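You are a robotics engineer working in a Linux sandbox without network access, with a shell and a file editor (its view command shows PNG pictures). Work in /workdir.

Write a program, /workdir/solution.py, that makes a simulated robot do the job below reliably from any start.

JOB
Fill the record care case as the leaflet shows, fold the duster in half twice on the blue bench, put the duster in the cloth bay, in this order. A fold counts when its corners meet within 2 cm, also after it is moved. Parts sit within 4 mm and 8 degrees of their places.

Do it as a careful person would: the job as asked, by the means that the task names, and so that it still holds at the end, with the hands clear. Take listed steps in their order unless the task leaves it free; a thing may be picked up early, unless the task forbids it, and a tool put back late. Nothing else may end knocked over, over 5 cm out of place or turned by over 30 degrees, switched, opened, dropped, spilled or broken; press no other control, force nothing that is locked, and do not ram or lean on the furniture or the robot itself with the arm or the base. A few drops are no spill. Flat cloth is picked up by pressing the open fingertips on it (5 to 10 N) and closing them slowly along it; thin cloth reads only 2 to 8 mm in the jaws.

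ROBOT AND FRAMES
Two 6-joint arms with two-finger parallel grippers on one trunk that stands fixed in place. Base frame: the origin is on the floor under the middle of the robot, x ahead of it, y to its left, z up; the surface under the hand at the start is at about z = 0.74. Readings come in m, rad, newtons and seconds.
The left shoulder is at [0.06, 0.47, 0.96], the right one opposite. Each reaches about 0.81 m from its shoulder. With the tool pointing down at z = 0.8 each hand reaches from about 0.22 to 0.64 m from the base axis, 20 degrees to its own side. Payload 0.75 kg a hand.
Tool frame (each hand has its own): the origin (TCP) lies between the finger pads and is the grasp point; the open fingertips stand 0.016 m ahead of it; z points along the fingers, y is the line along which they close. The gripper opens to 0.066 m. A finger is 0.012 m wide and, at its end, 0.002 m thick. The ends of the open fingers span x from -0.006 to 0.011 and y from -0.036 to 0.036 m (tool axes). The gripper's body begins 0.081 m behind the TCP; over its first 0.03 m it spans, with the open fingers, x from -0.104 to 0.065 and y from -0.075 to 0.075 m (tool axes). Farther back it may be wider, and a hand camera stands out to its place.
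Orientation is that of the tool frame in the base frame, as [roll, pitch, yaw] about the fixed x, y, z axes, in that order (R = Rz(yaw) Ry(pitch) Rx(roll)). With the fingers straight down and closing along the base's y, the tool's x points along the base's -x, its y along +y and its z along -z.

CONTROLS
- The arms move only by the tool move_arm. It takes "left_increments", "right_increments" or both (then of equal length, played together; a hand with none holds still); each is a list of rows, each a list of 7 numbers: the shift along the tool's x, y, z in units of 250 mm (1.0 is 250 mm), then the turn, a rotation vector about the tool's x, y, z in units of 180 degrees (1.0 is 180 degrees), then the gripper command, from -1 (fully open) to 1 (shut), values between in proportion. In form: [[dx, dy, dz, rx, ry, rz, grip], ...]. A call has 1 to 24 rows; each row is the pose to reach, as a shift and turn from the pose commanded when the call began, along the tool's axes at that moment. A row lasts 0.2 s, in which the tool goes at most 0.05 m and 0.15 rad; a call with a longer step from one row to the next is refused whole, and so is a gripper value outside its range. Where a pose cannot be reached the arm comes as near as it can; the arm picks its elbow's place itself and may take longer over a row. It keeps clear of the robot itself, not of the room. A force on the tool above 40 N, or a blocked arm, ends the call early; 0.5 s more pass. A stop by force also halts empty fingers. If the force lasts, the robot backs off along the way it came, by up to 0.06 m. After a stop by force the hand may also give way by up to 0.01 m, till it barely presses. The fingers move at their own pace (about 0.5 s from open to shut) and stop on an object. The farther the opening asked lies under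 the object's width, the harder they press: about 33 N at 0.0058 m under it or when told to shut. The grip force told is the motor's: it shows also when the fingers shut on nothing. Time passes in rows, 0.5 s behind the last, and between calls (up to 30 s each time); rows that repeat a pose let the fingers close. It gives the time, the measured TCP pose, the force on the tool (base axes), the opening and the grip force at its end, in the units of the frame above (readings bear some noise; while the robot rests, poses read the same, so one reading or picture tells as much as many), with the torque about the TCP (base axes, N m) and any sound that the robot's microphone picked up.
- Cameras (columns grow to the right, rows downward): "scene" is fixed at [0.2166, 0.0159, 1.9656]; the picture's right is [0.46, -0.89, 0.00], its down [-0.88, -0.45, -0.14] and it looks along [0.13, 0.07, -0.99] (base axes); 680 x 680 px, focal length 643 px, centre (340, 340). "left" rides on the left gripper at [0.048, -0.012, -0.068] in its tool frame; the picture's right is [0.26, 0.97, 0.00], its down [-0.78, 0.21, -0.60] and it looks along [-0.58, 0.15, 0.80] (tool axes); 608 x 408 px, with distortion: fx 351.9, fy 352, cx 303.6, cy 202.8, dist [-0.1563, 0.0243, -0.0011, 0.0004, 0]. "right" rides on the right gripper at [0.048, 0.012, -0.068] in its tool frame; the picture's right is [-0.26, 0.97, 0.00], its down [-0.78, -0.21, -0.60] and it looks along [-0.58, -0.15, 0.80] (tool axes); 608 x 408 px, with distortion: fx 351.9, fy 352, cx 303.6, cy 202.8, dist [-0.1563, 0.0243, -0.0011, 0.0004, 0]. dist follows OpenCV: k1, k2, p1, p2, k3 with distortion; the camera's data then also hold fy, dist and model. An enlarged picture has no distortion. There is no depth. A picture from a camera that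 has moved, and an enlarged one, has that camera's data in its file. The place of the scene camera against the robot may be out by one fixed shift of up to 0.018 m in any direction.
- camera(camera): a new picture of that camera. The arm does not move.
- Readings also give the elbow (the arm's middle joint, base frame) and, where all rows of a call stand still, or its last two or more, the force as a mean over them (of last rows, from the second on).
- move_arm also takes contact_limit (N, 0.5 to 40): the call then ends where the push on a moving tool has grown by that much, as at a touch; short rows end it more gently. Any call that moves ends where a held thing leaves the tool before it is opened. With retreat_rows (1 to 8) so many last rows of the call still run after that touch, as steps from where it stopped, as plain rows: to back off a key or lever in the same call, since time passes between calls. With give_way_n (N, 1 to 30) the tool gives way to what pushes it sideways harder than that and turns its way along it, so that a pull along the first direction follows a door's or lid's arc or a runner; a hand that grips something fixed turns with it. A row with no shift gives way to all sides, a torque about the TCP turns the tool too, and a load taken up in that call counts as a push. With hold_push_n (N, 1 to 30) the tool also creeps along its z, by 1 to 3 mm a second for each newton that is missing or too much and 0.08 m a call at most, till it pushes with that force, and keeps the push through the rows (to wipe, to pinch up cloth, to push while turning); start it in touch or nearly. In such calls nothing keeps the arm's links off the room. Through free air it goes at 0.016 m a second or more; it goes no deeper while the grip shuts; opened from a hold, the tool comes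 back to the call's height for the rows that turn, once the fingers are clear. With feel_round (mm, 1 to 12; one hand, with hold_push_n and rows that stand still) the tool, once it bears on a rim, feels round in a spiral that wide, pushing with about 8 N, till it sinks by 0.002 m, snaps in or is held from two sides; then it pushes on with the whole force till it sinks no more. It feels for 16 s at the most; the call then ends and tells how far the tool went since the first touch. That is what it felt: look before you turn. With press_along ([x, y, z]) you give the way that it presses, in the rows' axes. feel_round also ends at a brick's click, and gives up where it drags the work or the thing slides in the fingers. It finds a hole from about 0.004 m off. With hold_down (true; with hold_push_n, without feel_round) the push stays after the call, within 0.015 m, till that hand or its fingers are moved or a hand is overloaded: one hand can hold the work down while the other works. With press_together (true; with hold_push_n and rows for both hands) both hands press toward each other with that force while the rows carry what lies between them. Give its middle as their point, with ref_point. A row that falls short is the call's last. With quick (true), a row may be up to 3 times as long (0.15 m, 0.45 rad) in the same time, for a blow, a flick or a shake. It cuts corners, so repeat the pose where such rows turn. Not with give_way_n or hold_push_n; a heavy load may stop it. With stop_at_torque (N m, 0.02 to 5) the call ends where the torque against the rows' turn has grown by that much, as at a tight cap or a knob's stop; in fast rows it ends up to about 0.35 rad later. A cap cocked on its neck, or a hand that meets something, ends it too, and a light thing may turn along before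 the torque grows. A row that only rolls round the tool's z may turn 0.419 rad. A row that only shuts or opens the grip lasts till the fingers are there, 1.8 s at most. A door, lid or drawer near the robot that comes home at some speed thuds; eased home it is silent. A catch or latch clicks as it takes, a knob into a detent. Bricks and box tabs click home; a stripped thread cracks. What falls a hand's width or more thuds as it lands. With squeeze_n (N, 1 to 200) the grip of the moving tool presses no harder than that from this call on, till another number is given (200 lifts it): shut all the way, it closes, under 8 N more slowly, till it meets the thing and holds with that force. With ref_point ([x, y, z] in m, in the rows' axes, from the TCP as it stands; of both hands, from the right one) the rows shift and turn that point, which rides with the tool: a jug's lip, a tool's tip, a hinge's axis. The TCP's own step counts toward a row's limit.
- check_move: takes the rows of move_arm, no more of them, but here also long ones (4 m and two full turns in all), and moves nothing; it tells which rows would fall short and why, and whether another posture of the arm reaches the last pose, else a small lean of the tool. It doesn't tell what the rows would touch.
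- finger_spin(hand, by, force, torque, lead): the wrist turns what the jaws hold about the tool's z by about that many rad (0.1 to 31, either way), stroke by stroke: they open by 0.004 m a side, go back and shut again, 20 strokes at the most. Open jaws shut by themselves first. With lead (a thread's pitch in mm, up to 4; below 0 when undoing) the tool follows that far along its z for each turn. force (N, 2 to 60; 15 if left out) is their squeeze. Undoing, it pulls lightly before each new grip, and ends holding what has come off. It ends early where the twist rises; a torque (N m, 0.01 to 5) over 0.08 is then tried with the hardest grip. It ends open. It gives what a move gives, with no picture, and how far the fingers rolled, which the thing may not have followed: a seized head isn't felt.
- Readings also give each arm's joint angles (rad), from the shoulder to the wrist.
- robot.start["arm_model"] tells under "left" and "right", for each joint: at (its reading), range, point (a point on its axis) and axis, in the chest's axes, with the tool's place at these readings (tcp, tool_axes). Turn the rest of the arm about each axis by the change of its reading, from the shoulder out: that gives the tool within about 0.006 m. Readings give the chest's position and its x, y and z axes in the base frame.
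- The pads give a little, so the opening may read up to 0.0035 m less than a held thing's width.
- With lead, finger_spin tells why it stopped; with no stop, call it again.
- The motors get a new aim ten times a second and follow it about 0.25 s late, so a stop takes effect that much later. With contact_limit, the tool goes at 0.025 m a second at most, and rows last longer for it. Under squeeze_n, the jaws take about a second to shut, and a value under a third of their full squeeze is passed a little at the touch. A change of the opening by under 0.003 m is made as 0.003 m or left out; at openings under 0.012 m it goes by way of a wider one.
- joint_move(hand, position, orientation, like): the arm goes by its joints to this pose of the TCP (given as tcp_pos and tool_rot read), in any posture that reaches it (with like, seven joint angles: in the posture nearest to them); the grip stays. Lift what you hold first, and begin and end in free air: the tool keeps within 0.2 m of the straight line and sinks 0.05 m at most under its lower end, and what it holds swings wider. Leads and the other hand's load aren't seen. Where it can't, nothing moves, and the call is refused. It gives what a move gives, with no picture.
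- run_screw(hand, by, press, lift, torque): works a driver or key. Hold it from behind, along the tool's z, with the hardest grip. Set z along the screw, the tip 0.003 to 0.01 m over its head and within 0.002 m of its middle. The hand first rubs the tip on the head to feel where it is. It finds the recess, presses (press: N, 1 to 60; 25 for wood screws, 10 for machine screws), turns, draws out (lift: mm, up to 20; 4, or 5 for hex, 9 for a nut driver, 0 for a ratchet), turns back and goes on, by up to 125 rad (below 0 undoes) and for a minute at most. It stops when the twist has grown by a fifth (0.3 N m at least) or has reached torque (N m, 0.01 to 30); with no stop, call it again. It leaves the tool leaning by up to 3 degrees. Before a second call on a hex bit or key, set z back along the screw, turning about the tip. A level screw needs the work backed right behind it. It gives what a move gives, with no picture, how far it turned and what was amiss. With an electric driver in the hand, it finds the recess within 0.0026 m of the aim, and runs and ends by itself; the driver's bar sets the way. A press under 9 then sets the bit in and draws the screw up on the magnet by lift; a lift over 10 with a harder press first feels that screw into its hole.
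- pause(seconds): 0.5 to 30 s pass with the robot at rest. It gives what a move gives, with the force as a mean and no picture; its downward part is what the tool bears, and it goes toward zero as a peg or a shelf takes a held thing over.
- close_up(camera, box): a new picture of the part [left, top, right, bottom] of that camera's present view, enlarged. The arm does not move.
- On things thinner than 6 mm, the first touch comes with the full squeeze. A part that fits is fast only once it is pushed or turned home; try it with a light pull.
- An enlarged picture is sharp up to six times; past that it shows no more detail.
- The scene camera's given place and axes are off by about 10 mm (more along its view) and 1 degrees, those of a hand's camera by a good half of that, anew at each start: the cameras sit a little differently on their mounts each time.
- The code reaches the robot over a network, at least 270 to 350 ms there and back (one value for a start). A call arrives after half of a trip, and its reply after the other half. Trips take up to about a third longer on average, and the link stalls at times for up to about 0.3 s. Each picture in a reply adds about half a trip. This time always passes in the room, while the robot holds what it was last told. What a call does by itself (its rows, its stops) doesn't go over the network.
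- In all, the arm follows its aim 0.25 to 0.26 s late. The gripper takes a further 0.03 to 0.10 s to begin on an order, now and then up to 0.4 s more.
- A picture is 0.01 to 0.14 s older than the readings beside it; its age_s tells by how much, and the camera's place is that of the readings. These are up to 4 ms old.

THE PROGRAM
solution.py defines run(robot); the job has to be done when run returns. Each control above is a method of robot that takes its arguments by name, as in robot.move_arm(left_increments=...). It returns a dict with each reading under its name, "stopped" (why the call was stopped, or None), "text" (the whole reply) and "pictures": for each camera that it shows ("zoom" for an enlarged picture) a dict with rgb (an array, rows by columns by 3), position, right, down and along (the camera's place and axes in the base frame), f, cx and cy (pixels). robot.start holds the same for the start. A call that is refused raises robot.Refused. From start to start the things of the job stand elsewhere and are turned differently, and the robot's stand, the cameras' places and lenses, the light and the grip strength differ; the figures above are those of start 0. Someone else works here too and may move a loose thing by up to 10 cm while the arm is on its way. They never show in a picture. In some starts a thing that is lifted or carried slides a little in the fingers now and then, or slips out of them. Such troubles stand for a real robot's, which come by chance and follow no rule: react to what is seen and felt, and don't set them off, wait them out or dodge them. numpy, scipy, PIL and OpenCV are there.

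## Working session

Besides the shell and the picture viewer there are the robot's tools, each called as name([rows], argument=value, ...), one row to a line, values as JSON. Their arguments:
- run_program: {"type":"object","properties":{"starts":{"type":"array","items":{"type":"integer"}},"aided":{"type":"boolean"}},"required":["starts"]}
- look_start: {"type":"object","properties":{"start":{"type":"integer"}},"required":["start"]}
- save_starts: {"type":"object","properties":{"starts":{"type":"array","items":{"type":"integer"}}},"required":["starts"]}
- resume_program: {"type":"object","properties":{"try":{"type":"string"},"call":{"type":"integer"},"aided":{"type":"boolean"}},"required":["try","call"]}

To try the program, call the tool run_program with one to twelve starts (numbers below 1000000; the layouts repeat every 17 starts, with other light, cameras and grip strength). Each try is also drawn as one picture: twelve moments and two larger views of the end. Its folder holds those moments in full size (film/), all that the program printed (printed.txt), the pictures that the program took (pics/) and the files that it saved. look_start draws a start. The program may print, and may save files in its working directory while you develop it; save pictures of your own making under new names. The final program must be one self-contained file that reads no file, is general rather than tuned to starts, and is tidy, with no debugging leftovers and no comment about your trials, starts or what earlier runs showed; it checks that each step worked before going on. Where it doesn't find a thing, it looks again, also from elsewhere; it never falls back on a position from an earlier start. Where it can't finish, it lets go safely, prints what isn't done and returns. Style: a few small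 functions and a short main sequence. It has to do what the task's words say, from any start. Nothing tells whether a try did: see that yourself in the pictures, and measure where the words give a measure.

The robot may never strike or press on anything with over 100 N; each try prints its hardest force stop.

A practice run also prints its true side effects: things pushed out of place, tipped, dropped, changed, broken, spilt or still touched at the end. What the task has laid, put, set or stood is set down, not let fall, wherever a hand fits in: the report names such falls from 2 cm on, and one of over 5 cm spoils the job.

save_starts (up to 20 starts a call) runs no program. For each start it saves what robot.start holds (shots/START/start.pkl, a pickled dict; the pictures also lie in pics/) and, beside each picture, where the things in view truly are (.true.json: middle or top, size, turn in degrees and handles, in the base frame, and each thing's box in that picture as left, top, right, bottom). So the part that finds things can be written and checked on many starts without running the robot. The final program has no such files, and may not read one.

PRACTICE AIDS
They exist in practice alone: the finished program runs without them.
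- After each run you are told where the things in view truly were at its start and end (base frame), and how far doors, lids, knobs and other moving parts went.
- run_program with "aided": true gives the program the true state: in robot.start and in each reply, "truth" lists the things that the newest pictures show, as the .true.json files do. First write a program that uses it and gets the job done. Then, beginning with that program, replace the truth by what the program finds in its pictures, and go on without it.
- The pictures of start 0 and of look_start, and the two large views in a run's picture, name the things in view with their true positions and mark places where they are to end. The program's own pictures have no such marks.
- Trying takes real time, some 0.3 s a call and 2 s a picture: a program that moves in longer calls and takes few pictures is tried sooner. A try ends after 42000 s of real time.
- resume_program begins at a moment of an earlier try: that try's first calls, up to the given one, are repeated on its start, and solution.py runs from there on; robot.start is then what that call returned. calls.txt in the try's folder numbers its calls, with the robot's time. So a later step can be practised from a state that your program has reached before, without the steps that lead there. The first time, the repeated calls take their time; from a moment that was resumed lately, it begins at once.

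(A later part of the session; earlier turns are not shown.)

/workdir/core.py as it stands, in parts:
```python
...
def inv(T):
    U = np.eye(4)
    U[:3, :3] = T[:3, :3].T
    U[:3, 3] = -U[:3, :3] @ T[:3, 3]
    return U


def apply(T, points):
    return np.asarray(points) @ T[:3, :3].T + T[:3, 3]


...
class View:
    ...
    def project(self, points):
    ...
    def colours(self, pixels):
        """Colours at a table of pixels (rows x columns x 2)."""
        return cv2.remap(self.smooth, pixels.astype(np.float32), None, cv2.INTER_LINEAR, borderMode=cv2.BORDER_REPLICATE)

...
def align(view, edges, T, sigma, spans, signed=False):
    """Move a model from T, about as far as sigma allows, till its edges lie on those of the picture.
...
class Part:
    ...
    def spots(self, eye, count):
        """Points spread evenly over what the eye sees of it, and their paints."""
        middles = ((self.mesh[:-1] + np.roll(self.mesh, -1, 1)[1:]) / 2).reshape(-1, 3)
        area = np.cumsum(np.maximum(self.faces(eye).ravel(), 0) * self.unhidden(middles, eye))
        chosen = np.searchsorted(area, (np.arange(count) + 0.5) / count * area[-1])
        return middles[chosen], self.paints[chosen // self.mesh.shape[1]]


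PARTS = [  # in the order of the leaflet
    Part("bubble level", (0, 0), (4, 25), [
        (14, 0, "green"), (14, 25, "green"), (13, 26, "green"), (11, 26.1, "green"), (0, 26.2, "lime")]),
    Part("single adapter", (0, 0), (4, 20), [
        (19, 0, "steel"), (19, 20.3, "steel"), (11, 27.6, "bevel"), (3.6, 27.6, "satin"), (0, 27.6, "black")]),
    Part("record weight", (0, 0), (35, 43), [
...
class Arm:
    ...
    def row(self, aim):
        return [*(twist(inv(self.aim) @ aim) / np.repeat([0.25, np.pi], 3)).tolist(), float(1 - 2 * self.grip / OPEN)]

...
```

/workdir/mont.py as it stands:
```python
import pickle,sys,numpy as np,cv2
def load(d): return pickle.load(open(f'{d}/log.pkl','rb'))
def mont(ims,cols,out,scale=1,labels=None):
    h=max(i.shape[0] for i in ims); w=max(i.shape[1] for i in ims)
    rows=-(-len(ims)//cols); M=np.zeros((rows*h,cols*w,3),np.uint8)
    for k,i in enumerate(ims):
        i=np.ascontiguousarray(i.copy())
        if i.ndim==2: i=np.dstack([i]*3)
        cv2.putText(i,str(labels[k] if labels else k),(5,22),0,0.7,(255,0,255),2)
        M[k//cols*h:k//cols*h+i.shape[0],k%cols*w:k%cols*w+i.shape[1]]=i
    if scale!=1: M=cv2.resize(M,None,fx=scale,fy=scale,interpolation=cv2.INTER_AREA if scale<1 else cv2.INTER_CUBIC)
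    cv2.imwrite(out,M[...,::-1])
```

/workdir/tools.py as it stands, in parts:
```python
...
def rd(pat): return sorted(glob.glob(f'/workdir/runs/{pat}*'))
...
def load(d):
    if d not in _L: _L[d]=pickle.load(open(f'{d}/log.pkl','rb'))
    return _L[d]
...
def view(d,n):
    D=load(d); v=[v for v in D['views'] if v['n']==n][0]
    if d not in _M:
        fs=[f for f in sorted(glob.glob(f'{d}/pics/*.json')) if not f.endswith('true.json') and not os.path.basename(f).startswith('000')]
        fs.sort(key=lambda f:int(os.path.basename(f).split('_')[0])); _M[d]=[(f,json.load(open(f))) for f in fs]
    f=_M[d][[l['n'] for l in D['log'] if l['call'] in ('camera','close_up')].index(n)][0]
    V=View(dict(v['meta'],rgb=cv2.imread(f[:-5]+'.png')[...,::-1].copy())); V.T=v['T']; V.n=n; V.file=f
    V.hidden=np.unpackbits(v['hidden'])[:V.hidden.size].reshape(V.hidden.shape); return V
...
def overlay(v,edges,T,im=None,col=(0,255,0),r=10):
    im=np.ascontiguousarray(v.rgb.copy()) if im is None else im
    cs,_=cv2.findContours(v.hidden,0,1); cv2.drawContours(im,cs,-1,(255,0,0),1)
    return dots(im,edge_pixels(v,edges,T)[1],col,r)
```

run_program(starts=[17,18,19,20,21,22,23,24,25,27,30,33], aided=true)

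```text
start 17: the program ran to its end; ended at 11 s after 14 calls; force stops 0; side effects: none; picture: runs/018_start17/film.png
truly, at the start (base frame, m): wash bottle middle [0.678, -0.133, 0.788], turned -106.0 degrees; stylus fluid bottle middle [0.601, -0.178, 0.771], turned -86.0 degrees; stylus brush middle [0.559, -0.227, 0.761], turned -109.0 degrees; record weight middle [0.553, -0.098, 0.762], turned -86.0 degrees; single adapter middle [0.544, -0.159, 0.754], turned -90.0 degrees; bubble level middle [0.65, -0.189, 0.753], turned -57.0 degrees; record brush middle [0.554, 0.023, 0.755], turned -112.0 degrees; spare stylus pod middle [0.63, -0.328, 0.756], turned -48.0 degrees; duster middle [0.47, 0.271, 0.742], its own corners [[0.301, 0.39, 0.741], [0.341, 0.115, 0.741], [0.637, 0.146, 0.741], [0.594, 0.438, 0.741]], 98% lying open; blue bench top [0.625, 0.1, 0.74], turned -90.0 degrees; cloth bay top [0.4, -0.071, 0.746], turned -90.0 degrees
truly, at the end (base frame, m): wash bottle middle [0.678, -0.133, 0.788], turned -106.0 degrees; stylus fluid bottle middle [0.601, -0.178, 0.771], turned -86.0 degrees; stylus brush middle [0.559, -0.227, 0.761], turned -109.0 degrees; record weight middle [0.553, -0.098, 0.762], turned -86.0 degrees; single adapter middle [0.544, -0.159, 0.754], turned -90.0 degrees; bubble level middle [0.65, -0.189, 0.753], turned -57.0 degrees; record brush middle [0.554, 0.023, 0.755], turned -112.0 degrees; spare stylus pod middle [0.63, -0.328, 0.756], turned -48.0 degrees; duster middle [0.47, 0.271, 0.742], its own corners [[0.301, 0.39, 0.741], [0.341, 0.115, 0.741], [0.637, 0.146, 0.741], [0.594, 0.438, 0.741]], 98% lying open; blue bench top [0.625, 0.1, 0.74], turned -90.0 degrees; cloth bay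 top [0.4, -0.071, 0.746], turned -90.0 degrees

start 18: the program ran to its end; ended at 14 s after 14 calls; force stops 0; side effects: none; picture: runs/018_start18/film.png
truly, at the start (base frame, m): wash bottle middle [0.651, -0.145, 0.788], turned -109.0 degrees; stylus fluid bottle middle [0.596, -0.24, 0.771], turned -86.0 degrees; stylus brush middle [0.539, -0.373, 0.761], turned -102.0 degrees; record weight middle [0.619, -0.073, 0.762], turned -94.0 degrees; single adapter middle [0.542, -0.129, 0.754], turned -108.0 degrees; bubble level middle [0.643, -0.209, 0.753], turned -93.0 degrees; record brush middle [0.581, 0.018, 0.755], turned -45.0 degrees; spare stylus pod middle [0.547, -0.258, 0.756], turned -78.0 degrees; duster middle [0.47, 0.271, 0.742], its own corners [[0.301, 0.39, 0.741], [0.341, 0.115, 0.741], [0.637, 0.146, 0.741], [0.594, 0.438, 0.741]], 98% lying open; blue bench top [0.625, 0.1, 0.74], turned -90.0 degrees; cloth bay top [0.4, -0.071, 0.746], turned -90.0 degrees; record care case middle [0.4, -0.155, 0.755], turned -90.0 degrees
truly, at the end (base frame, m): wash bottle middle [0.651, -0.145, 0.788], turned -109.0 degrees; stylus fluid bottle middle [0.596, -0.24, 0.771], turned -86.0 degrees; stylus brush middle [0.539, -0.373, 0.761], turned -102.0 degrees; record weight middle [0.619, -0.073, 0.762], turned -94.0 degrees; single adapter middle [0.542, -0.129, 0.754], turned -108.0 degrees; bubble level middle [0.643, -0.209, 0.753], turned -93.0 degrees; record brush middle [0.581, 0.018, 0.755], turned -45.0 degrees; spare stylus pod middle [0.547, -0.258, 0.756], turned -78.0 degrees; duster middle [0.47, 0.271, 0.742], its own corners [[0.301, 0.39, 0.741], [0.341, 0.115, 0.741], [0.637, 0.146, 0.741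], [0.594, 0.438, 0.741]], 98% lying open; blue bench top [0.625, 0.1, 0.74], turned -90.0 degrees; cloth bay top [0.4, -0.071, 0.746], turned -90.0 degrees

start 19: the program ran to its end; ended at 12 s after 14 calls; force stops 0; side effects: none; picture: runs/018_start19/film.png
truly, at the start (base frame, m): wash bottle middle [0.595, -0.103, 0.788], turned -98.0 degrees; stylus fluid bottle middle [0.651, -0.128, 0.771], turned -69.0 degrees; stylus brush middle [0.581, -0.349, 0.761], turned -61.0 degrees; record weight middle [0.64, -0.028, 0.762], turned -97.0 degrees; single adapter middle [0.561, -0.18, 0.754], turned -74.0 degrees; bubble level middle [0.638, -0.187, 0.753], turned -108.0 degrees; record brush middle [0.568, 0.007, 0.755], turned -88.0 degrees; spare stylus pod middle [0.586, -0.261, 0.756], turned -70.0 degrees; duster middle [0.47, 0.271, 0.742], its own corners [[0.301, 0.39, 0.741], [0.341, 0.115, 0.741], [0.637, 0.146, 0.741], [0.594, 0.438, 0.741]], 98% lying open; blue bench top [0.625, 0.1, 0.74], turned -90.0 degrees; cloth bay top [0.4, -0.071, 0.746], turned -90.0 degrees; record care case middle [0.4, -0.155, 0.755], turned -90.0 degrees
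truly, at the end (base frame, m): wash bottle middle [0.595, -0.103, 0.788], turned -98.0 degrees; stylus fluid bottle middle [0.651, -0.128, 0.771], turned -69.0 degrees; stylus brush middle [0.581, -0.349, 0.761], turned -61.0 degrees; record weight middle [0.64, -0.028, 0.762], turned -97.0 degrees; single adapter middle [0.561, -0.18, 0.754], turned -74.0 degrees; bubble level middle [0.638, -0.187, 0.753], turned -108.0 degrees; record brush middle [0.568, 0.007, 0.755], turned -88.0 degrees; spare stylus pod middle [0.586, -0.261, 0.756], turned -70.0 degrees; duster middle [0.47, 0.271, 0.742], its own corners [[0.301, 0.39, 0.741], [0.341, 0.115, 0.741], [0.637, 0.146, 0.741], [0.594, 0.438, 0.741]], 98% lying open; blue bench top [0.625, 0.1, 0.74], turned -90.0 degrees; cloth bay top [0.4, -0.071, 0.746], turned -90.0 degrees

start 20: the program ran to its end; ended at 12 s after 14 calls; force stops 0; side effects: none; picture: runs/018_start20/film.png
truly, at the start (base frame, m): wash bottle middle [0.613, -0.144, 0.788], turned -91.0 degrees; stylus fluid bottle middle [0.612, -0.245, 0.771], turned -79.0 degrees; stylus brush middle [0.549, -0.333, 0.761], turned -105.0 degrees; record weight middle [0.571, -0.071, 0.762], turned -89.0 degrees; single adapter middle [0.557, -0.194, 0.754], turned -79.0 degrees; bubble level middle [0.56, -0.271, 0.753], turned -114.0 degrees; record brush middle [0.599, 0.037, 0.755], turned -92.0 degrees; spare stylus pod middle [0.618, -0.326, 0.756], turned -89.0 degrees; duster middle [0.47, 0.271, 0.742], its own corners [[0.301, 0.39, 0.741], [0.341, 0.115, 0.741], [0.637, 0.146, 0.741], [0.594, 0.438, 0.741]], 98% lying open; blue bench top [0.625, 0.1, 0.74], turned -90.0 degrees; cloth bay top [0.4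, -0.071, 0.746], turned -90.0 degrees; record care case middle [0.4, -0.155, 0.755], turned -90.0 degrees
truly, at the end (base frame, m): wash bottle middle [0.613, -0.144, 0.788], turned -91.0 degrees; stylus fluid bottle middle [0.612, -0.245, 0.771], turned -79.0 degrees; stylus brush middle [0.549, -0.333, 0.761], turned -105.0 degrees; record weight middle [0.571, -0.071, 0.762], turned -89.0 degrees; single adapter middle [0.557, -0.194, 0.754], turned -79.0 degrees; bubble level middle [0.56, -0.271, 0.753], turned -114.0 degrees; record brush middle [0.599, 0.037, 0.755], turned -92.0 degrees; spare stylus pod middle [0.618, -0.326, 0.756], turned -89.0 degrees; duster middle [0.47, 0.271, 0.742], its own corners [[0.301, 0.39, 0.741], [0.341, 0.115, 0.741], [0.637, 0.146, 0.741], [0.594, 0.438, 0.741]], 98% lying open; blue bench top [0.625, 0.1, 0.74], turned -90.0 degrees; cloth bay top [0.4, -0.071, 0.746], turned -90.0 degrees

start 21: the program ran to its end; ended at 13 s after 14 calls; force stops 0; side effects: none; picture: runs/018_start21/film.png
truly, at the start (base frame, m): wash bottle middle [0.652, -0.155, 0.788], turned -71.0 degrees; stylus fluid bottle middle [0.706, -0.163, 0.771], turned -68.0 degrees; stylus brush middle [0.587, -0.321, 0.761], turned -76.0 degrees; record weight middle [0.635, -0.062, 0.762], turned -55.0 degrees; single adapter middle [0.554, -0.172, 0.754], turned -95.0 degrees; bubble level middle [0.549, -0.273, 0.753], turned -105.0 degrees; record brush middle [0.542, -0.004, 0.755], turned -98.0 degrees; spare stylus pod middle [0.63, -0.255, 0.756], turned -56.0 degrees; duster middle [0.47, 0.271, 0.742], its own corners [[0.301, 0.39, 0.741], [0.341, 0.115, 0.741], [0.637, 0.146, 0.741], [0.594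, 0.438, 0.741]], 98% lying open; blue bench top [0.625, 0.1, 0.74], turned -90.0 degrees; cloth bay top [0.4, -0.071, 0.746], turned -90.0 degrees; record care case middle [0.4, -0.155, 0.755], turned -90.0 degrees
truly, at the end (base frame, m): wash bottle middle [0.652, -0.155, 0.788], turned -71.0 degrees; stylus fluid bottle middle [0.706, -0.163, 0.771], turned -68.0 degrees; stylus brush middle [0.587, -0.321, 0.761], turned -76.0 degrees; record weight middle [0.635, -0.062, 0.762], turned -55.0 degrees; single adapter middle [0.554, -0.172, 0.754], turned -95.0 degrees; bubble level middle [0.549, -0.273, 0.753], turned -105.0 degrees; record brush middle [0.542, -0.004, 0.755], turned -98.0 degrees; spare stylus pod middle [0.63, -0.255, 0.756], turned -56.0 degrees; duster middle [0.47, 0.271, 0.742], its own corners [[0.301, 0.39, 0.741], [0.341, 0.115, 0.741], [0.637, 0.146, 0.741], [0.594, 0.438, 0.741]], 98% lying open; blue bench top [0.625, 0.1, 0.74], turned -90.0 degrees; cloth bay top [0.4, -0.071, 0.746], turned -90.0 degrees

start 22: the program ran to its end; ended at 11 s after 14 calls; force stops 0; side effects: none; picture: runs/018_start22/film.png
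truly, at the start (base frame, m): wash bottle middle [0.644, -0.158, 0.788], turned -56.0 degrees; stylus fluid bottle middle [0.667, -0.229, 0.771], turned -64.0 degrees; stylus brush middle [0.55, -0.337, 0.761], turned -75.0 degrees; record weight middle [0.561, -0.075, 0.762], turned -99.0 degrees; single adapter middle [0.563, -0.152, 0.754], turned -68.0 degrees; bubble level middle [0.612, -0.238, 0.753], turned -85.0 degrees; record brush middle [0.574, 0.059, 0.755], turned -74.0 degrees; spare stylus pod middle [0.642, -0.331, 0.756], turned -52.0 degrees; duster middle [0.47, 0.271, 0.742], its own corners [[0.301, 0.39, 0.741], [0.341, 0.115, 0.741], [0.637, 0.146, 0.741], [0.594, 0.438, 0.741]], 98% lying open; blue bench top [0.625, 0.1, 0.74], turned -90.0 degrees; cloth bay top [0.4, -0.071, 0.746], turned -90.0 degrees
truly, at the end (base frame, m): wash bottle middle [0.644, -0.158, 0.788], turned -56.0 degrees; stylus fluid bottle middle [0.667, -0.229, 0.771], turned -64.0 degrees; stylus brush middle [0.55, -0.337, 0.761], turned -75.0 degrees; record weight middle [0.561, -0.075, 0.762], turned -99.0 degrees; single adapter middle [0.563, -0.152, 0.754], turned -68.0 degrees; bubble level middle [0.612, -0.238, 0.753], turned -85.0 degrees; record brush middle [0.574, 0.059, 0.755], turned -74.0 degrees; spare stylus pod middle [0.642, -0.331, 0.756], turned -52.0 degrees; duster middle [0.47, 0.271, 0.742], its own corners [[0.301, 0.39, 0.741], [0.341, 0.115, 0.741], [0.637, 0.146, 0.741], [0.594, 0.438, 0.741]], 98% lying open; blue bench top [0.625, 0.1, 0.74], turned -90.0 degrees; cloth bay top [0.4, -0.071, 0.746], turned -90.0 degrees

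start 23: the program ran to its end; ended at 12 s after 14 calls; force stops 0; side effects: none; picture: runs/018_start23/film.png
truly, at the start (base frame, m): wash bottle middle [0.654, -0.119, 0.788], turned -104.0 degrees; stylus fluid bottle middle [0.691, -0.204, 0.771], turned -108.0 degrees; stylus brush middle [0.551, -0.305, 0.761], turned -102.0 degrees; record weight middle [0.633, -0.049, 0.762], turned -87.0 degrees; single adapter middle [0.566, -0.147, 0.754], turned -69.0 degrees; bubble level middle [0.608, -0.239, 0.753], turned -111.0 degrees; record brush middle [0.545, -0.042, 0.755], turned -100.0 degrees; spare stylus pod middle [0.548, -0.225, 0.756], turned -54.0 degrees; duster middle [0.47, 0.271, 0.742], its own corners [[0.301, 0.39, 0.741], [0.341, 0.115, 0.741], [0.637, 0.146, 0.741], [0.594, 0.438, 0.741]], 98% lying open; blue bench top [0.625, 0.1, 0.74], turned -90.0 degrees; cloth bay top [0.4, -0.071, 0.746], turned -90.0 degrees; record care case middle [0.4, -0.155, 0.755], turned -90.0 degrees
truly, at the end (base frame, m): wash bottle middle [0.654, -0.119, 0.788], turned -104.0 degrees; stylus fluid bottle middle [0.691, -0.204, 0.771], turned -108.0 degrees; stylus brush middle [0.551, -0.305, 0.761], turned -102.0 degrees; record weight middle [0.633, -0.049, 0.762], turned -87.0 degrees; single adapter middle [0.566, -0.147, 0.754], turned -69.0 degrees; bubble level middle [0.608, -0.239, 0.753], turned -111.0 degrees; record brush middle [0.545, -0.042, 0.755], turned -100.0 degrees; spare stylus pod middle [0.548, -0.225, 0.756], turned -54.0 degrees; duster middle [0.47, 0.271, 0.742], its own corners [[0.301, 0.39, 0.741], [0.341, 0.115, 0.741], [0.637, 0.146, 0.741], [0.594, 0.438, 0.741]], 98% lying open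; blue bench top [0.625, 0.1, 0.74], turned -90.0 degrees; cloth bay top [0.4, -0.071, 0.746], turned -90.0 degrees

start 24: the program ran to its end; ended at 13 s after 14 calls; force stops 0; side effects: none; picture: runs/018_start24/film.png
truly, at the start (base frame, m): wash bottle middle [0.683, -0.301, 0.788], turned -70.0 degrees; stylus fluid bottle middle [0.623, -0.301, 0.771], turned -59.0 degrees; stylus brush middle [0.65, -0.492, 0.761], turned -99.0 degrees; record weight middle [0.635, -0.212, 0.762], turned -78.0 degrees; single adapter middle [0.541, -0.311, 0.754], turned -95.0 degrees; bubble level middle [0.613, -0.451, 0.753], turned -89.0 degrees; record brush middle [0.543, -0.22, 0.755], turned -88.0 degrees; spare stylus pod middle [0.684, -0.413, 0.756], turned -61.0 degrees; duster middle [0.47, 0.071, 0.742], its own corners [[0.301, 0.19, 0.741], [0.341, -0.085, 0.741], [0.637, -0.054, 0.741], [0.594, 0.238, 0.741]], 98% lying open; blue bench top [0.625, -0.1, 0.74], turned -90.0 degrees; cloth bay top [0.4, -0.271, 0.746], turned -90.0 degrees; record care case middle [0.4, -0.355, 0.755], turned -90.0 degrees
truly, at the end (base frame, m): wash bottle middle [0.683, -0.301, 0.788], turned -70.0 degrees; stylus fluid bottle middle [0.623, -0.301, 0.771], turned -59.0 degrees; stylus brush middle [0.65, -0.492, 0.761], turned -99.0 degrees; record weight middle [0.635, -0.212, 0.762], turned -78.0 degrees; single adapter middle [0.541, -0.311, 0.754], turned -95.0 degrees; bubble level middle [0.613, -0.451, 0.753], turned -89.0 degrees; record brush middle [0.543, -0.22, 0.755], turned -88.0 degrees; spare stylus pod middle [0.684, -0.413, 0.756], turned -61.0 degrees; duster middle [0.47, 0.071, 0.742], its own corners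 [[0.301, 0.19, 0.741], [0.341, -0.085, 0.741], [0.637, -0.054, 0.741], [0.594, 0.238, 0.741]], 98% lying open; blue bench top [0.625, -0.1, 0.74], turned -90.0 degrees; cloth bay top [0.4, -0.271, 0.746], turned -90.0 degrees; record care case middle [0.4, -0.355, 0.755], turned -90.0 degrees

start 25: the program ran to its end; ended at 12 s after 14 calls; force stops 0; side effects: none; picture: runs/018_start25/film.png
truly, at the start (base frame, m): wash bottle middle [0.616, -0.142, 0.788], turned -70.0 degrees; stylus fluid bottle middle [0.6, -0.244, 0.771], turned -57.0 degrees; stylus brush middle [0.507, -0.371, 0.761], turned -93.0 degrees; record weight middle [0.55, -0.088, 0.762], turned -85.0 degrees; single adapter middle [0.551, -0.167, 0.754], turned -82.0 degrees; bubble level middle [0.548, -0.248, 0.753], turned -85.0 degrees; record brush middle [0.567, 0.009, 0.755], turned -91.0 degrees; spare stylus pod middle [0.62, -0.322, 0.756], turned -108.0 degrees; duster middle [0.47, 0.271, 0.742], its own corners [[0.301, 0.39, 0.741], [0.341, 0.115, 0.741], [0.637, 0.146, 0.741], [0.594, 0.438, 0.741]], 98% lying open; blue bench top [0.625, 0.1, 0.74], turned -90.0 degrees; cloth bay top [0.4, -0.071, 0.746], turned -90.0 degrees; record care case middle [0.4, -0.155, 0.755], turned -90.0 degrees
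truly, at the end (base frame, m): wash bottle middle [0.616, -0.142, 0.788], turned -70.0 degrees; stylus fluid bottle middle [0.6, -0.244, 0.771], turned -57.0 degrees; stylus brush middle [0.507, -0.371, 0.761], turned -93.0 degrees; record weight middle [0.55, -0.088, 0.762], turned -85.0 degrees; single adapter middle [0.551, -0.167, 0.754], turned -82.0 degrees; bubble level middle [0.548, -0.248, 0.753], turned -85.0 degrees; record brush middle [0.567, 0.009, 0.755], turned -91.0 degrees; spare stylus pod middle [0.62, -0.322, 0.756], turned -108.0 degrees; duster middle [0.47, 0.271, 0.742], its own corners [[0.301, 0.39, 0.741], [0.341, 0.115, 0.741], [0.637, 0.146, 0.741], [0.594, 0.438, 0.741]], 98% lying open; blue bench top [0.625, 0.1, 0.74], turned -90.0 degrees; cloth bay top [0.4, -0.071, 0.746], turned -90.0 degrees

start 27: the program ran to its end; ended at 13 s after 14 calls; force stops 0; side effects: none; picture: runs/018_start27/film.png
truly, at the start (base frame, m): wash bottle middle [0.626, -0.09, 0.788], turned -96.0 degrees; stylus fluid bottle middle [0.606, -0.249, 0.771], turned -94.0 degrees; stylus brush middle [0.486, -0.365, 0.761], turned -86.0 degrees; record weight middle [0.555, -0.09, 0.762], turned -82.0 degrees; single adapter middle [0.629, -0.157, 0.754], turned -88.0 degrees; bubble level middle [0.549, -0.235, 0.753], turned -74.0 degrees; record brush middle [0.542, 0.041, 0.755], turned -88.0 degrees; spare stylus pod middle [0.611, -0.318, 0.756], turned -96.0 degrees; duster middle [0.47, 0.271, 0.742], its own corners [[0.301, 0.39, 0.741], [0.341, 0.115, 0.741], [0.637, 0.146, 0.741], [0.594, 0.438, 0.741]], 98% lying open; blue bench top [0.625, 0.1, 0.74], turned -90.0 degrees; cloth bay top [0.4, -0.071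, 0.746], turned -90.0 degrees; record care case middle [0.4, -0.155, 0.755], turned -90.0 degrees
truly, at the end (base frame, m): wash bottle middle [0.626, -0.09, 0.788], turned -96.0 degrees; stylus fluid bottle middle [0.606, -0.249, 0.771], turned -94.0 degrees; stylus brush middle [0.486, -0.365, 0.761], turned -86.0 degrees; record weight middle [0.555, -0.09, 0.762], turned -82.0 degrees; single adapter middle [0.629, -0.157, 0.754], turned -88.0 degrees; bubble level middle [0.549, -0.235, 0.753], turned -74.0 degrees; record brush middle [0.542, 0.041, 0.755], turned -88.0 degrees; spare stylus pod middle [0.611, -0.318, 0.756], turned -96.0 degrees; duster middle [0.47, 0.271, 0.742], its own corners [[0.301, 0.39, 0.741], [0.341, 0.115, 0.741], [0.637, 0.146, 0.741], [0.594, 0.438, 0.741]], 98% lying open; blue bench top [0.625, 0.1, 0.74], turned -90.0 degrees; cloth bay top [0.4, -0.071, 0.746], turned -90.0 degrees

start 30: the program ran to its end; ended at 13 s after 14 calls; force stops 0; side effects: none; picture: runs/018_start30/film.png
truly, at the start (base frame, m): wash bottle middle [0.638, -0.094, 0.788], turned -111.0 degrees; stylus fluid bottle middle [0.619, -0.221, 0.771], turned -73.0 degrees; stylus brush middle [0.531, -0.366, 0.761], turned -85.0 degrees; record weight middle [0.562, -0.07, 0.762], turned -89.0 degrees; single adapter middle [0.553, -0.191, 0.754], turned -86.0 degrees; bubble level middle [0.539, -0.275, 0.753], turned -87.0 degrees; record brush middle [0.565, 0.021, 0.755], turned -96.0 degrees; spare stylus pod middle [0.662, -0.292, 0.756], turned -109.0 degrees; duster middle [0.47, 0.271, 0.742], its own corners [[0.301, 0.39, 0.741], [0.341, 0.115, 0.741], [0.637, 0.146, 0.741], [0.594, 0.438, 0.741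]], 98% lying open; blue bench top [0.625, 0.1, 0.74], turned -90.0 degrees; cloth bay top [0.4, -0.071, 0.746], turned -90.0 degrees; record care case middle [0.4, -0.155, 0.755], turned -90.0 degrees
truly, at the end (base frame, m): wash bottle middle [0.638, -0.094, 0.788], turned -111.0 degrees; stylus fluid bottle middle [0.619, -0.221, 0.771], turned -73.0 degrees; stylus brush middle [0.531, -0.366, 0.761], turned -85.0 degrees; record weight middle [0.562, -0.07, 0.762], turned -89.0 degrees; single adapter middle [0.553, -0.191, 0.754], turned -86.0 degrees; bubble level middle [0.539, -0.275, 0.753], turned -87.0 degrees; record brush middle [0.565, 0.021, 0.755], turned -96.0 degrees; spare stylus pod middle [0.662, -0.292, 0.756], turned -109.0 degrees; duster middle [0.47, 0.271, 0.742], its own corners [[0.301, 0.39, 0.741], [0.341, 0.115, 0.741], [0.637, 0.146, 0.741], [0.594, 0.438, 0.741]], 98% lying open; blue bench top [0.625, 0.1, 0.74], turned -90.0 degrees; cloth bay top [0.4, -0.071, 0.746], turned -90.0 degrees

start 33: the program ran to its end; ended at 11 s after 14 calls; force stops 0; side effects: none; picture: runs/018_start33/film.png
truly, at the start (base frame, m): wash bottle middle [0.649, -0.145, 0.788], turned -81.0 degrees; stylus fluid bottle middle [0.598, -0.219, 0.771], turned -103.0 degrees; stylus brush middle [0.595, -0.339, 0.761], turned -55.0 degrees; record weight middle [0.63, -0.061, 0.762], turned -107.0 degrees; single adapter middle [0.55, -0.142, 0.754], turned -84.0 degrees; bubble level middle [0.562, -0.269, 0.753], turned -77.0 degrees; record brush middle [0.574, 0.05, 0.755], turned -65.0 degrees; spare stylus pod middle [0.635, -0.287, 0.756], turned -115.0 degrees; duster middle [0.47, 0.271, 0.742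], its own corners [[0.301, 0.39, 0.741], [0.341, 0.115, 0.741], [0.637, 0.146, 0.741], [0.594, 0.438, 0.741]], 98% lying open; blue bench top [0.625, 0.1, 0.74], turned -90.0 degrees; cloth bay top [0.4, -0.071, 0.746], turned -90.0 degrees; record care case middle [0.4, -0.155, 0.755], turned -90.0 degrees
truly, at the end (base frame, m): wash bottle middle [0.649, -0.145, 0.788], turned -81.0 degrees; stylus fluid bottle middle [0.598, -0.219, 0.771], turned -103.0 degrees; stylus brush middle [0.595, -0.339, 0.761], turned -55.0 degrees; record weight middle [0.63, -0.061, 0.762], turned -107.0 degrees; single adapter middle [0.55, -0.142, 0.754], turned -84.0 degrees; bubble level middle [0.562, -0.269, 0.753], turned -77.0 degrees; record brush middle [0.574, 0.05, 0.755], turned -65.0 degrees; spare stylus pod middle [0.635, -0.287, 0.756], turned -115.0 degrees; duster middle [0.47, 0.271, 0.742], its own corners [[0.301, 0.39, 0.741], [0.341, 0.115, 0.741], [0.637, 0.146, 0.741], [0.594, 0.438, 0.741]], 98% lying open; blue bench top [0.625, 0.1, 0.74], turned -90.0 degrees; cloth bay top [0.4, -0.071, 0.746], turned -90.0 degrees
```

```bash
cd /workdir && cat > t9.py <<'E'
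from tools import *
ims=[];lab=[]
for d in rd('018_'):
    D=load(d); V=view(d,D['views'][2]['n']); ims.append(V.rgb); lab.append(d[-7:])
mont(ims,4,'v/a.png',labels=lab,scale=0.62)
E
python3 t9.py
```

```text
(no output)
```

View /workdir/v/a.png

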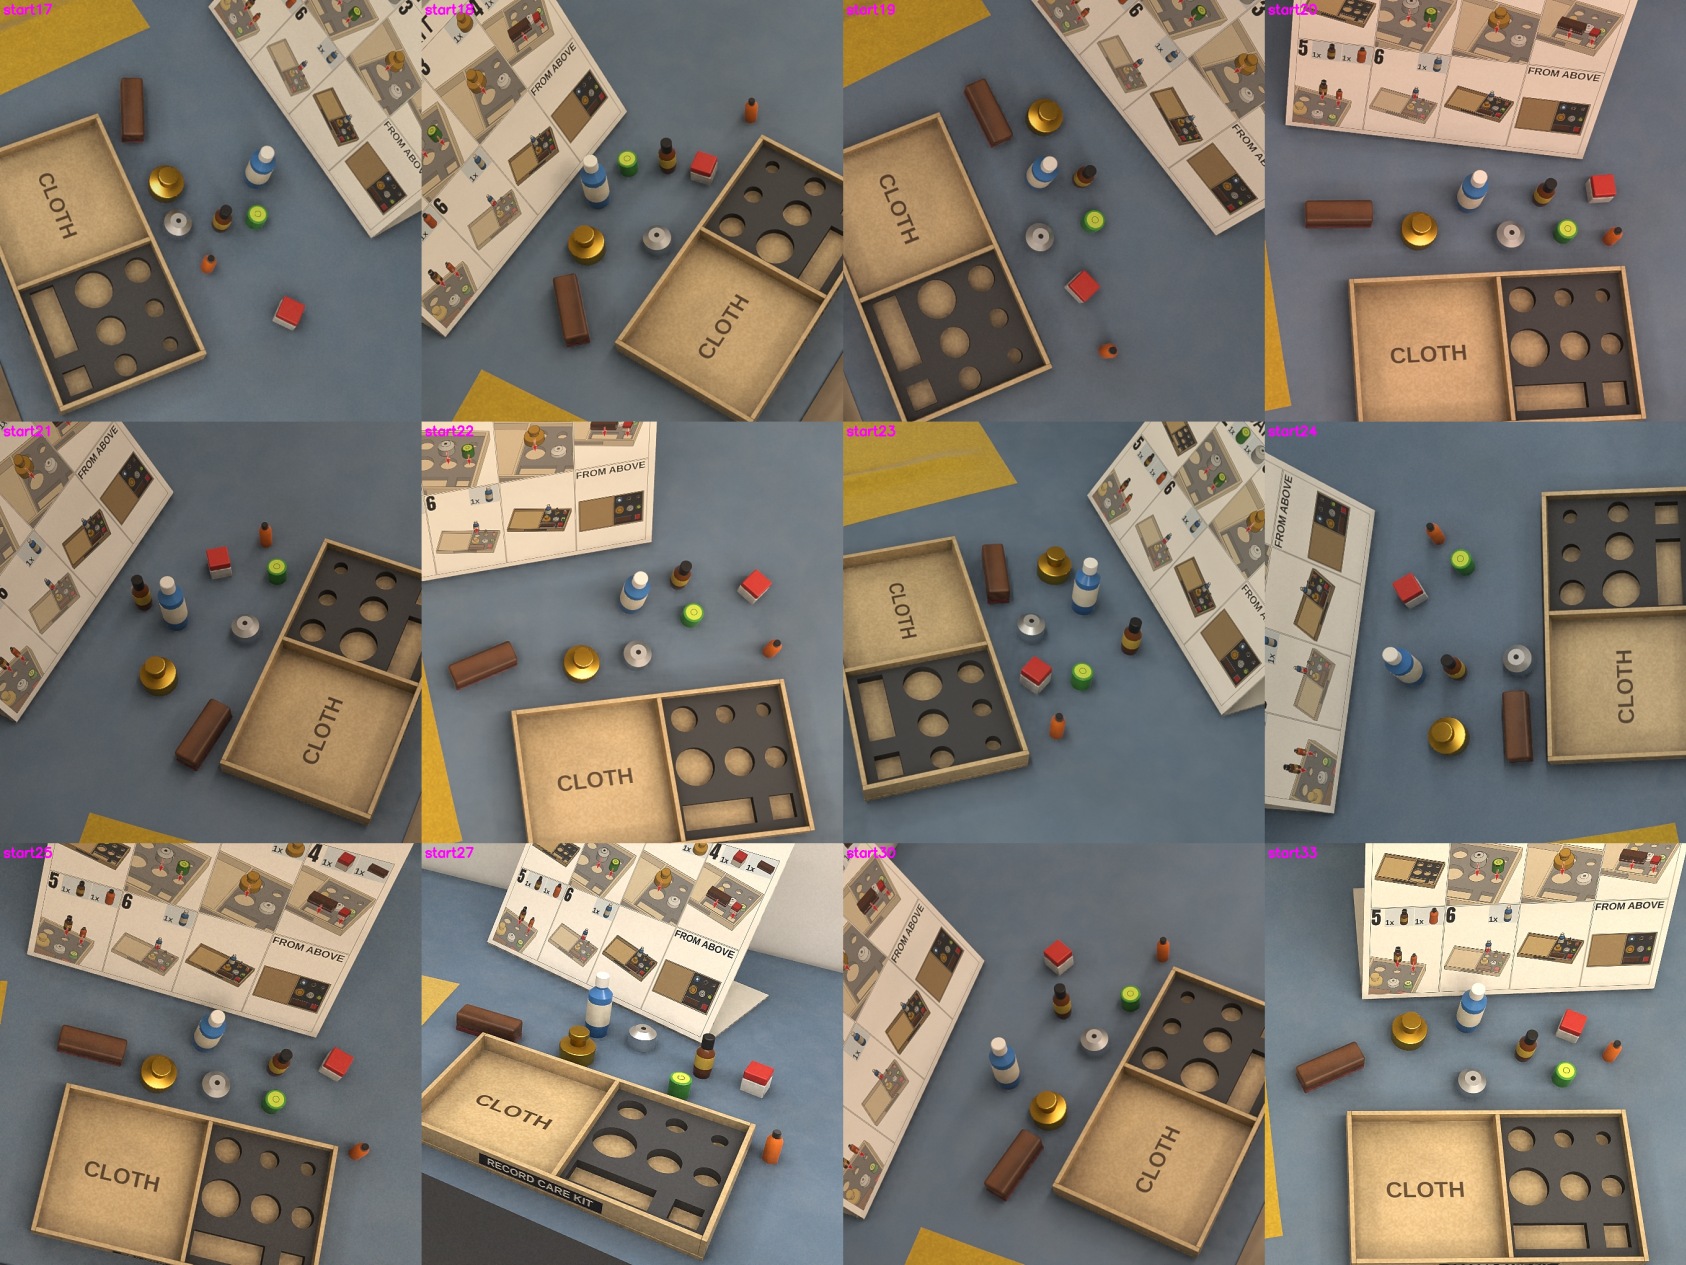

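save_starts(starts=[34,35,36,37,38,39,40,41,42,43,44,45,46,47,48,49,50,51,52,53])

```text
shots/34: start.pkl, pics/000_scene.true.json, pics/000_right.true.json, pics/000_left.true.json
shots/35: start.pkl, pics/000_scene.true.json, pics/000_right.true.json, pics/000_left.true.json
shots/36: start.pkl, pics/000_scene.true.json, pics/000_right.true.json, pics/000_left.true.json
shots/37: start.pkl, pics/000_scene.true.json, pics/000_right.true.json, pics/000_left.true.json
shots/38: start.pkl, pics/000_scene.true.json, pics/000_right.true.json, pics/000_left.true.json
shots/39: start.pkl, pics/000_scene.true.json, pics/000_right.true.json, pics/000_left.true.json
shots/40: start.pkl, pics/000_scene.true.json, pics/000_right.true.json, pics/000_left.true.json
shots/41: start.pkl, pics/000_scene.true.json, pics/000_right.true.json, pics/000_left.true.json
shots/42: start.pkl, pics/000_scene.true.json, pics/000_right.true.json, pics/000_left.true.json
shots/43: start.pkl, pics/000_scene.true.json, pics/000_right.true.json, pics/000_left.true.json
shots/44: start.pkl, pics/000_scene.true.json, pics/000_right.true.json, pics/000_left.true.json
shots/45: start.pkl, pics/000_scene.true.json, pics/000_right.true.json, pics/000_left.true.json
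shots/46: start.pkl, pics/000_scene.true.json, pics/000_right.true.json, pics/000_left.true.json
shots/47: start.pkl, pics/000_scene.true.json, pics/000_right.true.json, pics/000_left.true.json
shots/48: start.pkl, pics/000_scene.true.json, pics/000_right.true.json, pics/000_left.true.json
shots/49: start.pkl, pics/000_scene.true.json, pics/000_right.true.json, pics/000_left.true.json
shots/50: start.pkl, pics/000_scene.true.json, pics/000_right.true.json, pics/000_left.true.json
shots/51: start.pkl, pics/000_scene.true.json, pics/000_right.true.json, pics/000_left.true.json
shots/52: start.pkl, pics/000_scene.true.json, pics/000_right.true.json, pics/000_left.true.json
shots/53: start.pkl, pics/000_scene.true.json, pics/000_right.true.json, pics/000_left.true.json
```

```bash
cd /workdir && python3 - <<'E'
import glob,json,numpy as np
for f in sorted(glob.glob('shots/*/pics/000_scene.json'),key=lambda f:int(f.split('/')[1]))+sorted(glob.glob('runs/018*/pics/000_scene.json')):
    j=json.load(open(f)); print(f.split('/')[1][-7:],np.round(j['position'],2),round(np.degrees(np.arccos(-j['along'][2]))),round(j['f']),end=' | ')
E
```

```text
0 [0.22 0.02 1.97] 8 643 | 1 [ 0.16 -0.33  1.97] 20 914 | 2 [0.18 0.27 1.78] 16 547 | 3 [0.24 0.32 1.83] 17 667 | 4 [0.19 0.22 1.84] 17 627 | 5 [0.22 0.15 1.94] 13 798 | 6 [0.25 0.28 1.81] 17 569 | 7 [ 0.23 -0.25  1.84] 11 480 | 8 [0.15 0.06 1.97] 13 732 | 9 [-0.   -0.05  1.91] 22 647 | 10 [0.17 0.01 2.01] 13 753 | 11 [ 0.26 -0.27  1.82] 15 519 | 12 [0.13 0.15 1.82] 22 656 | 13 [0.21 0.07 1.95] 14 709 | 14 [0.04 0.1  2.13] 16 896 | 15 [0.26 0.23 1.86] 11 735 | 16 [0.09 0.28 1.79] 25 690 | 34 [ 0.06 -0.35  1.91] 26 635 | 35 [-0.18 -0.94  1.99] 39 934 | 36 [ 0.1  -0.36  1.91] 23 625 | 37 [0.1  0.16 1.96] 20 824 | 38 [0.26 0.28 1.84] 17 593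 | 39 [ 0.13 -0.41  1.93] 25 910 | 40 [ 0.22 -0.25  1.98] 17 620 | 41 [0.3  0.15 1.83] 13 582 | 42 [0.1  0.18 1.93] 19 783 | 43 [ 0.23 -0.24  1.98] 14 648 | 44 [0.21 0.51 2.16] 20 934 | 45 [ 0.24 -1.13  2.17] 41 934 | 46 [0.21 0.11 1.85] 16 655 | 47 [0.21 0.06 1.83] 12 627 | 48 [ 0.08 -0.5   2.23] 25 827 | 49 [0.09 0.17 1.95] 20 844 | 50 [0.17 0.06 1.84] 15 623 | 51 [ 0.21 -0.46  1.93] 29 688 | 52 [0.1  0.23 2.17] 17 934 | 53 [0.02 0.17 2.23] 16 889 | start17 [ 0.16 -0.59  2.25] 25 902 | start18 [0.18 0.31 1.81] 19 680 | start19 [ 0.27 -0.26  1.96] 16 649 | start20 [0.16 0.12 1.98] 15 804 | start21 [0.24 0.37 1.81] 21 645 | start22 [0.22 0.1  1.96] 13 744 | start23 [ 0.26 -0.83  1.74] 44 790 | start24 [0.32 0.02 1.86] 8 552 | start25 [0.13 0.   1.97] 13 724 | start27 [-0.31 -0.4   1.4 ] 58 677 | start30 [0.2  0.34 1.78] 20 667 | start33 [0.01 0.08 1.91] 23 716 | 
```

```bash
cd /workdir && cat > t9.py <<'E'
from tools import *
import collections
def ref(V):
    c=V.smooth[::6,::6].reshape(-1,3); r=(c[:,2]+1)/(c[:,0]+1); return np.median(c[r>np.median(r)],axis=0)
ims=[];lab=[];C=collections.defaultdict(list);err=[]
for d in rd('018_'):
    D=load(d); A=view(d,D['views'][2]['n']); row=[]
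    for p in PARTS:
        T0,n=D['keep']['parts'][p.name]; V=view(d,n)
        T,share,_=align(V,p.edges,T0,(0.005,0.005,1e-5,1e-5,1e-5,1e-5 if p.round else 0.1),(12,8,5,3,2.5))
        row.append('%.2f(%.0f,%.0f)'%(share,*((T-T0)[:2,3]*1000)))
        pts,pa=p.spots(apply(inv(T),V.T[:3,3]),200); c=V.colours(V.project(apply(T,pts))[None])[0]; l=np.log((c+8)/(ref(V)+8))
        for k in set(pa): C[p.name,k].append(l[pa==k])
        if d[-2:] in('17','23','27','33'): ims.append(overlay(V,p.edges,T,r=14)[170:510,170:510]); lab.append('%.2f'%share)
    print(d[-2:],ref(A).round(),ref(V).round(),*row)
mont(ims,8,'v/a.png',labels=lab,scale=0.7)
M=np.array([[1,-1,0],[0,-1,1],[1/3,1/3,1/3]])
for k,v in C.items():
    a=np.vstack(v)@M.T; m=np.array([np.median(x@M.T,axis=0) for x in v]); print(k,len(a),np.median(a,axis=0).round(2),'iqr',((np.percentile(a,84,axis=0)-np.percentile(a,16,axis=0))/2).round(2),'between',m.std(0).round(2))
E
python3 t9.py
```

```text
17 [ 96. 106. 113.] [ 94. 104. 112.] 0.93(0,-0) 0.98(-0,-0) 0.69(1,-0) 0.69(1,-0) 0.60(-0,0) 0.88(1,-0) 0.93(0,-0) 0.94(1,0)
18 [ 95. 103. 107.] [88. 95. 99.] 0.88(0,0) 0.93(0,-1) 0.66(1,0) 0.59(0,0) 0.70(1,-0) 0.87(1,-0) 0.82(1,-0) 0.88(1,-1)
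19 [ 90.  96. 102.] [85. 90. 97.] 0.94(0,-0) 0.80(-0,-0) 0.63(1,0) 0.65(0,-0) 0.77(1,0) 0.82(0,0) 0.99(0,0) 0.80(1,-0)
20 [104. 105. 112.] [101. 103. 111.] 0.97(-0,0) 0.87(1,-0) 0.66(0,0) 0.69(0,-0) 0.79(1,0) 0.85(1,-0) 0.87(-0,-1) 0.91(1,0)
21 [86. 92. 97.] [83. 90. 95.] 0.88(0,-0) 0.89(0,-0) 0.66(0,0) 0.63(1,-0) 0.73(0,-1) 0.83(1,0) 0.82(-0,-1) 0.90(1,-0)
22 [116. 124. 129.] [113. 122. 128.] 0.99(-0,0) 0.83(1,-1) 0.68(0,0) 0.73(-0,1) 0.52(1,1) 0.90(0,-0) 0.89(-0,-1) 0.92(1,-0)
23 [ 92. 105. 115.] [ 88. 101. 111.] 0.82(-0,-0) 0.89(1,1) 0.80(1,0) 0.58(1,0) 0.53(1,0) 0.85(0,0) 0.84(0,1) 0.89(1,1)
24 [ 91. 104. 114.] [ 85.  98. 108.] 0.93(1,-0) 0.97(0,-1) 0.67(0,0) 0.70(0,0) 0.67(1,-0) 0.87(1,-0) 0.87(0,-0) 0.89(1,-1)
25 [ 96. 103. 107.] [ 91.  97. 102.] 0.95(0,-1) 0.86(1,-0) 0.58(1,0) 0.68(0,0) 0.80(1,-0) 0.86(-0,-0) 0.86(-0,-0) 0.93(0,0)
27 [110. 123. 136.] [114. 130. 144.] 0.87(0,-0) 0.95(1,1) 0.85(0,0) 0.53(1,-0) 0.54(1,1) 0.85(1,-0) 0.86(1,-0) 0.77(1,1)
30 [ 99. 105. 111.] [ 97. 104. 110.] 0.89(0,-0) 0.88(1,-0) 0.66(1,-1) 0.58(1,0) 0.79(1,-1) 0.88(1,-0) 0.82(1,-1) 0.91(1,-0)
33 [118. 130. 136.] [115. 128. 135.] 0.98(-0,-0) 0.94(0,0) 0.74(1,0) 0.63(-0,-0) 0.76(1,0) 0.90(0,-0) 0.87(-0,-0) 0.88(1,0)
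('bubble level', np.str_('lime')) 920 [ 0.06 -1.09  0.27] iqr [0.01 0.04 0.31] between [0.01 0.03 0.04]
('bubble level', np.str_('green')) 1480 [-0.44 -0.75 -0.51] iqr [0.07 0.23 0.31] between [0.01 0.05 0.17]
('single adapter', np.str_('satin')) 540 [ 0.15 -0.15  0.46] iqr [0.01 0.01 0.06] between [0.01 0.02 0.06]
('single adapter', np.str_('black')) 65 [ 0.17 -0.15 -0.66] iqr [0.01 0.01 0.04] between [0.01 0.01 0.04]
('single adapter', np.str_('steel')) 600 [ 0.01 -0.   -0.24] iqr [0.02 0.01 0.11] between [0.01 0.   0.07]
('single adapter', np.str_('bevel')) 1195 [ 0.15 -0.15  0.2 ] iqr [0.02 0.03 0.27] between [0.01 0.01 0.1 ]
('record weight', np.str_('gold')) 1783 [ 0.41 -1.2  -0.31] iqr [0.04 0.12 0.3 ] between [0.01 0.03 0.06]
('record weight', np.str_('bronze')) 617 [ 0.24 -0.72 -0.69] iqr [0.15 0.39 0.15] between [0.03 0.18 0.08]
('spare stylus pod', np.str_('red')) 1784 [ 1.17 -0.22 -0.24] iqr [0.06 0.04 0.13] between [0.02 0.01 0.02]
('spare stylus pod', np.str_('white')) 616 [ 0.15 -0.15  0.05] iqr [0.01 0.01 0.17] between [0.01 0.01 0.12]
('record brush', np.str_('velvet')) 230 [ 0.45 -0.13 -0.67] iqr [0.25 0.03 0.25] between [0.16 0.07 0.2 ]
('record brush', np.str_('wood')) 2170 [ 0.47 -0.37 -0.42] iqr [0.04 0.06 0.18] between [0.02 0.02 0.05]
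('stylus fluid bottle', np.str_('amber')) 1090 [ 0.51 -0.38 -0.69] iqr [0.23 0.29 0.18] between [0.04 0.03 0.08]
('stylus fluid bottle', np.str_('yellow')) 543 [ 0.31 -0.89 -0.3 ] iqr [0.02 0.06 0.16] between [0.01 0.02 0.1 ]
('stylus fluid bottle', np.str_('black')) 767 [ 0.16 -0.14 -0.77] iqr [0.03 0.04 0.22] between [0.01 0.01 0.1 ]
('stylus brush', np.str_('orange')) 1926 [ 0.76 -0.74 -0.43] iqr [0.06 0.23 0.2 ] between [0.02 0.06 0.1 ]
('stylus brush', np.str_('black')) 474 [ 0.17 -0.15 -0.73] iqr [0.04 0.02 0.18] between [0.   0.   0.06]
('wash bottle', np.str_('white')) 1195 [ 0.17 -0.22  0.33] iqr [0.02 0.04 0.27] between [0.01 0.02 0.06]
('wash bottle', np.str_('blue')) 1205 [-0.31  0.22 -0.17] iqr [0.12 0.06 0.23] between [0.02 0.01 0.06]
```

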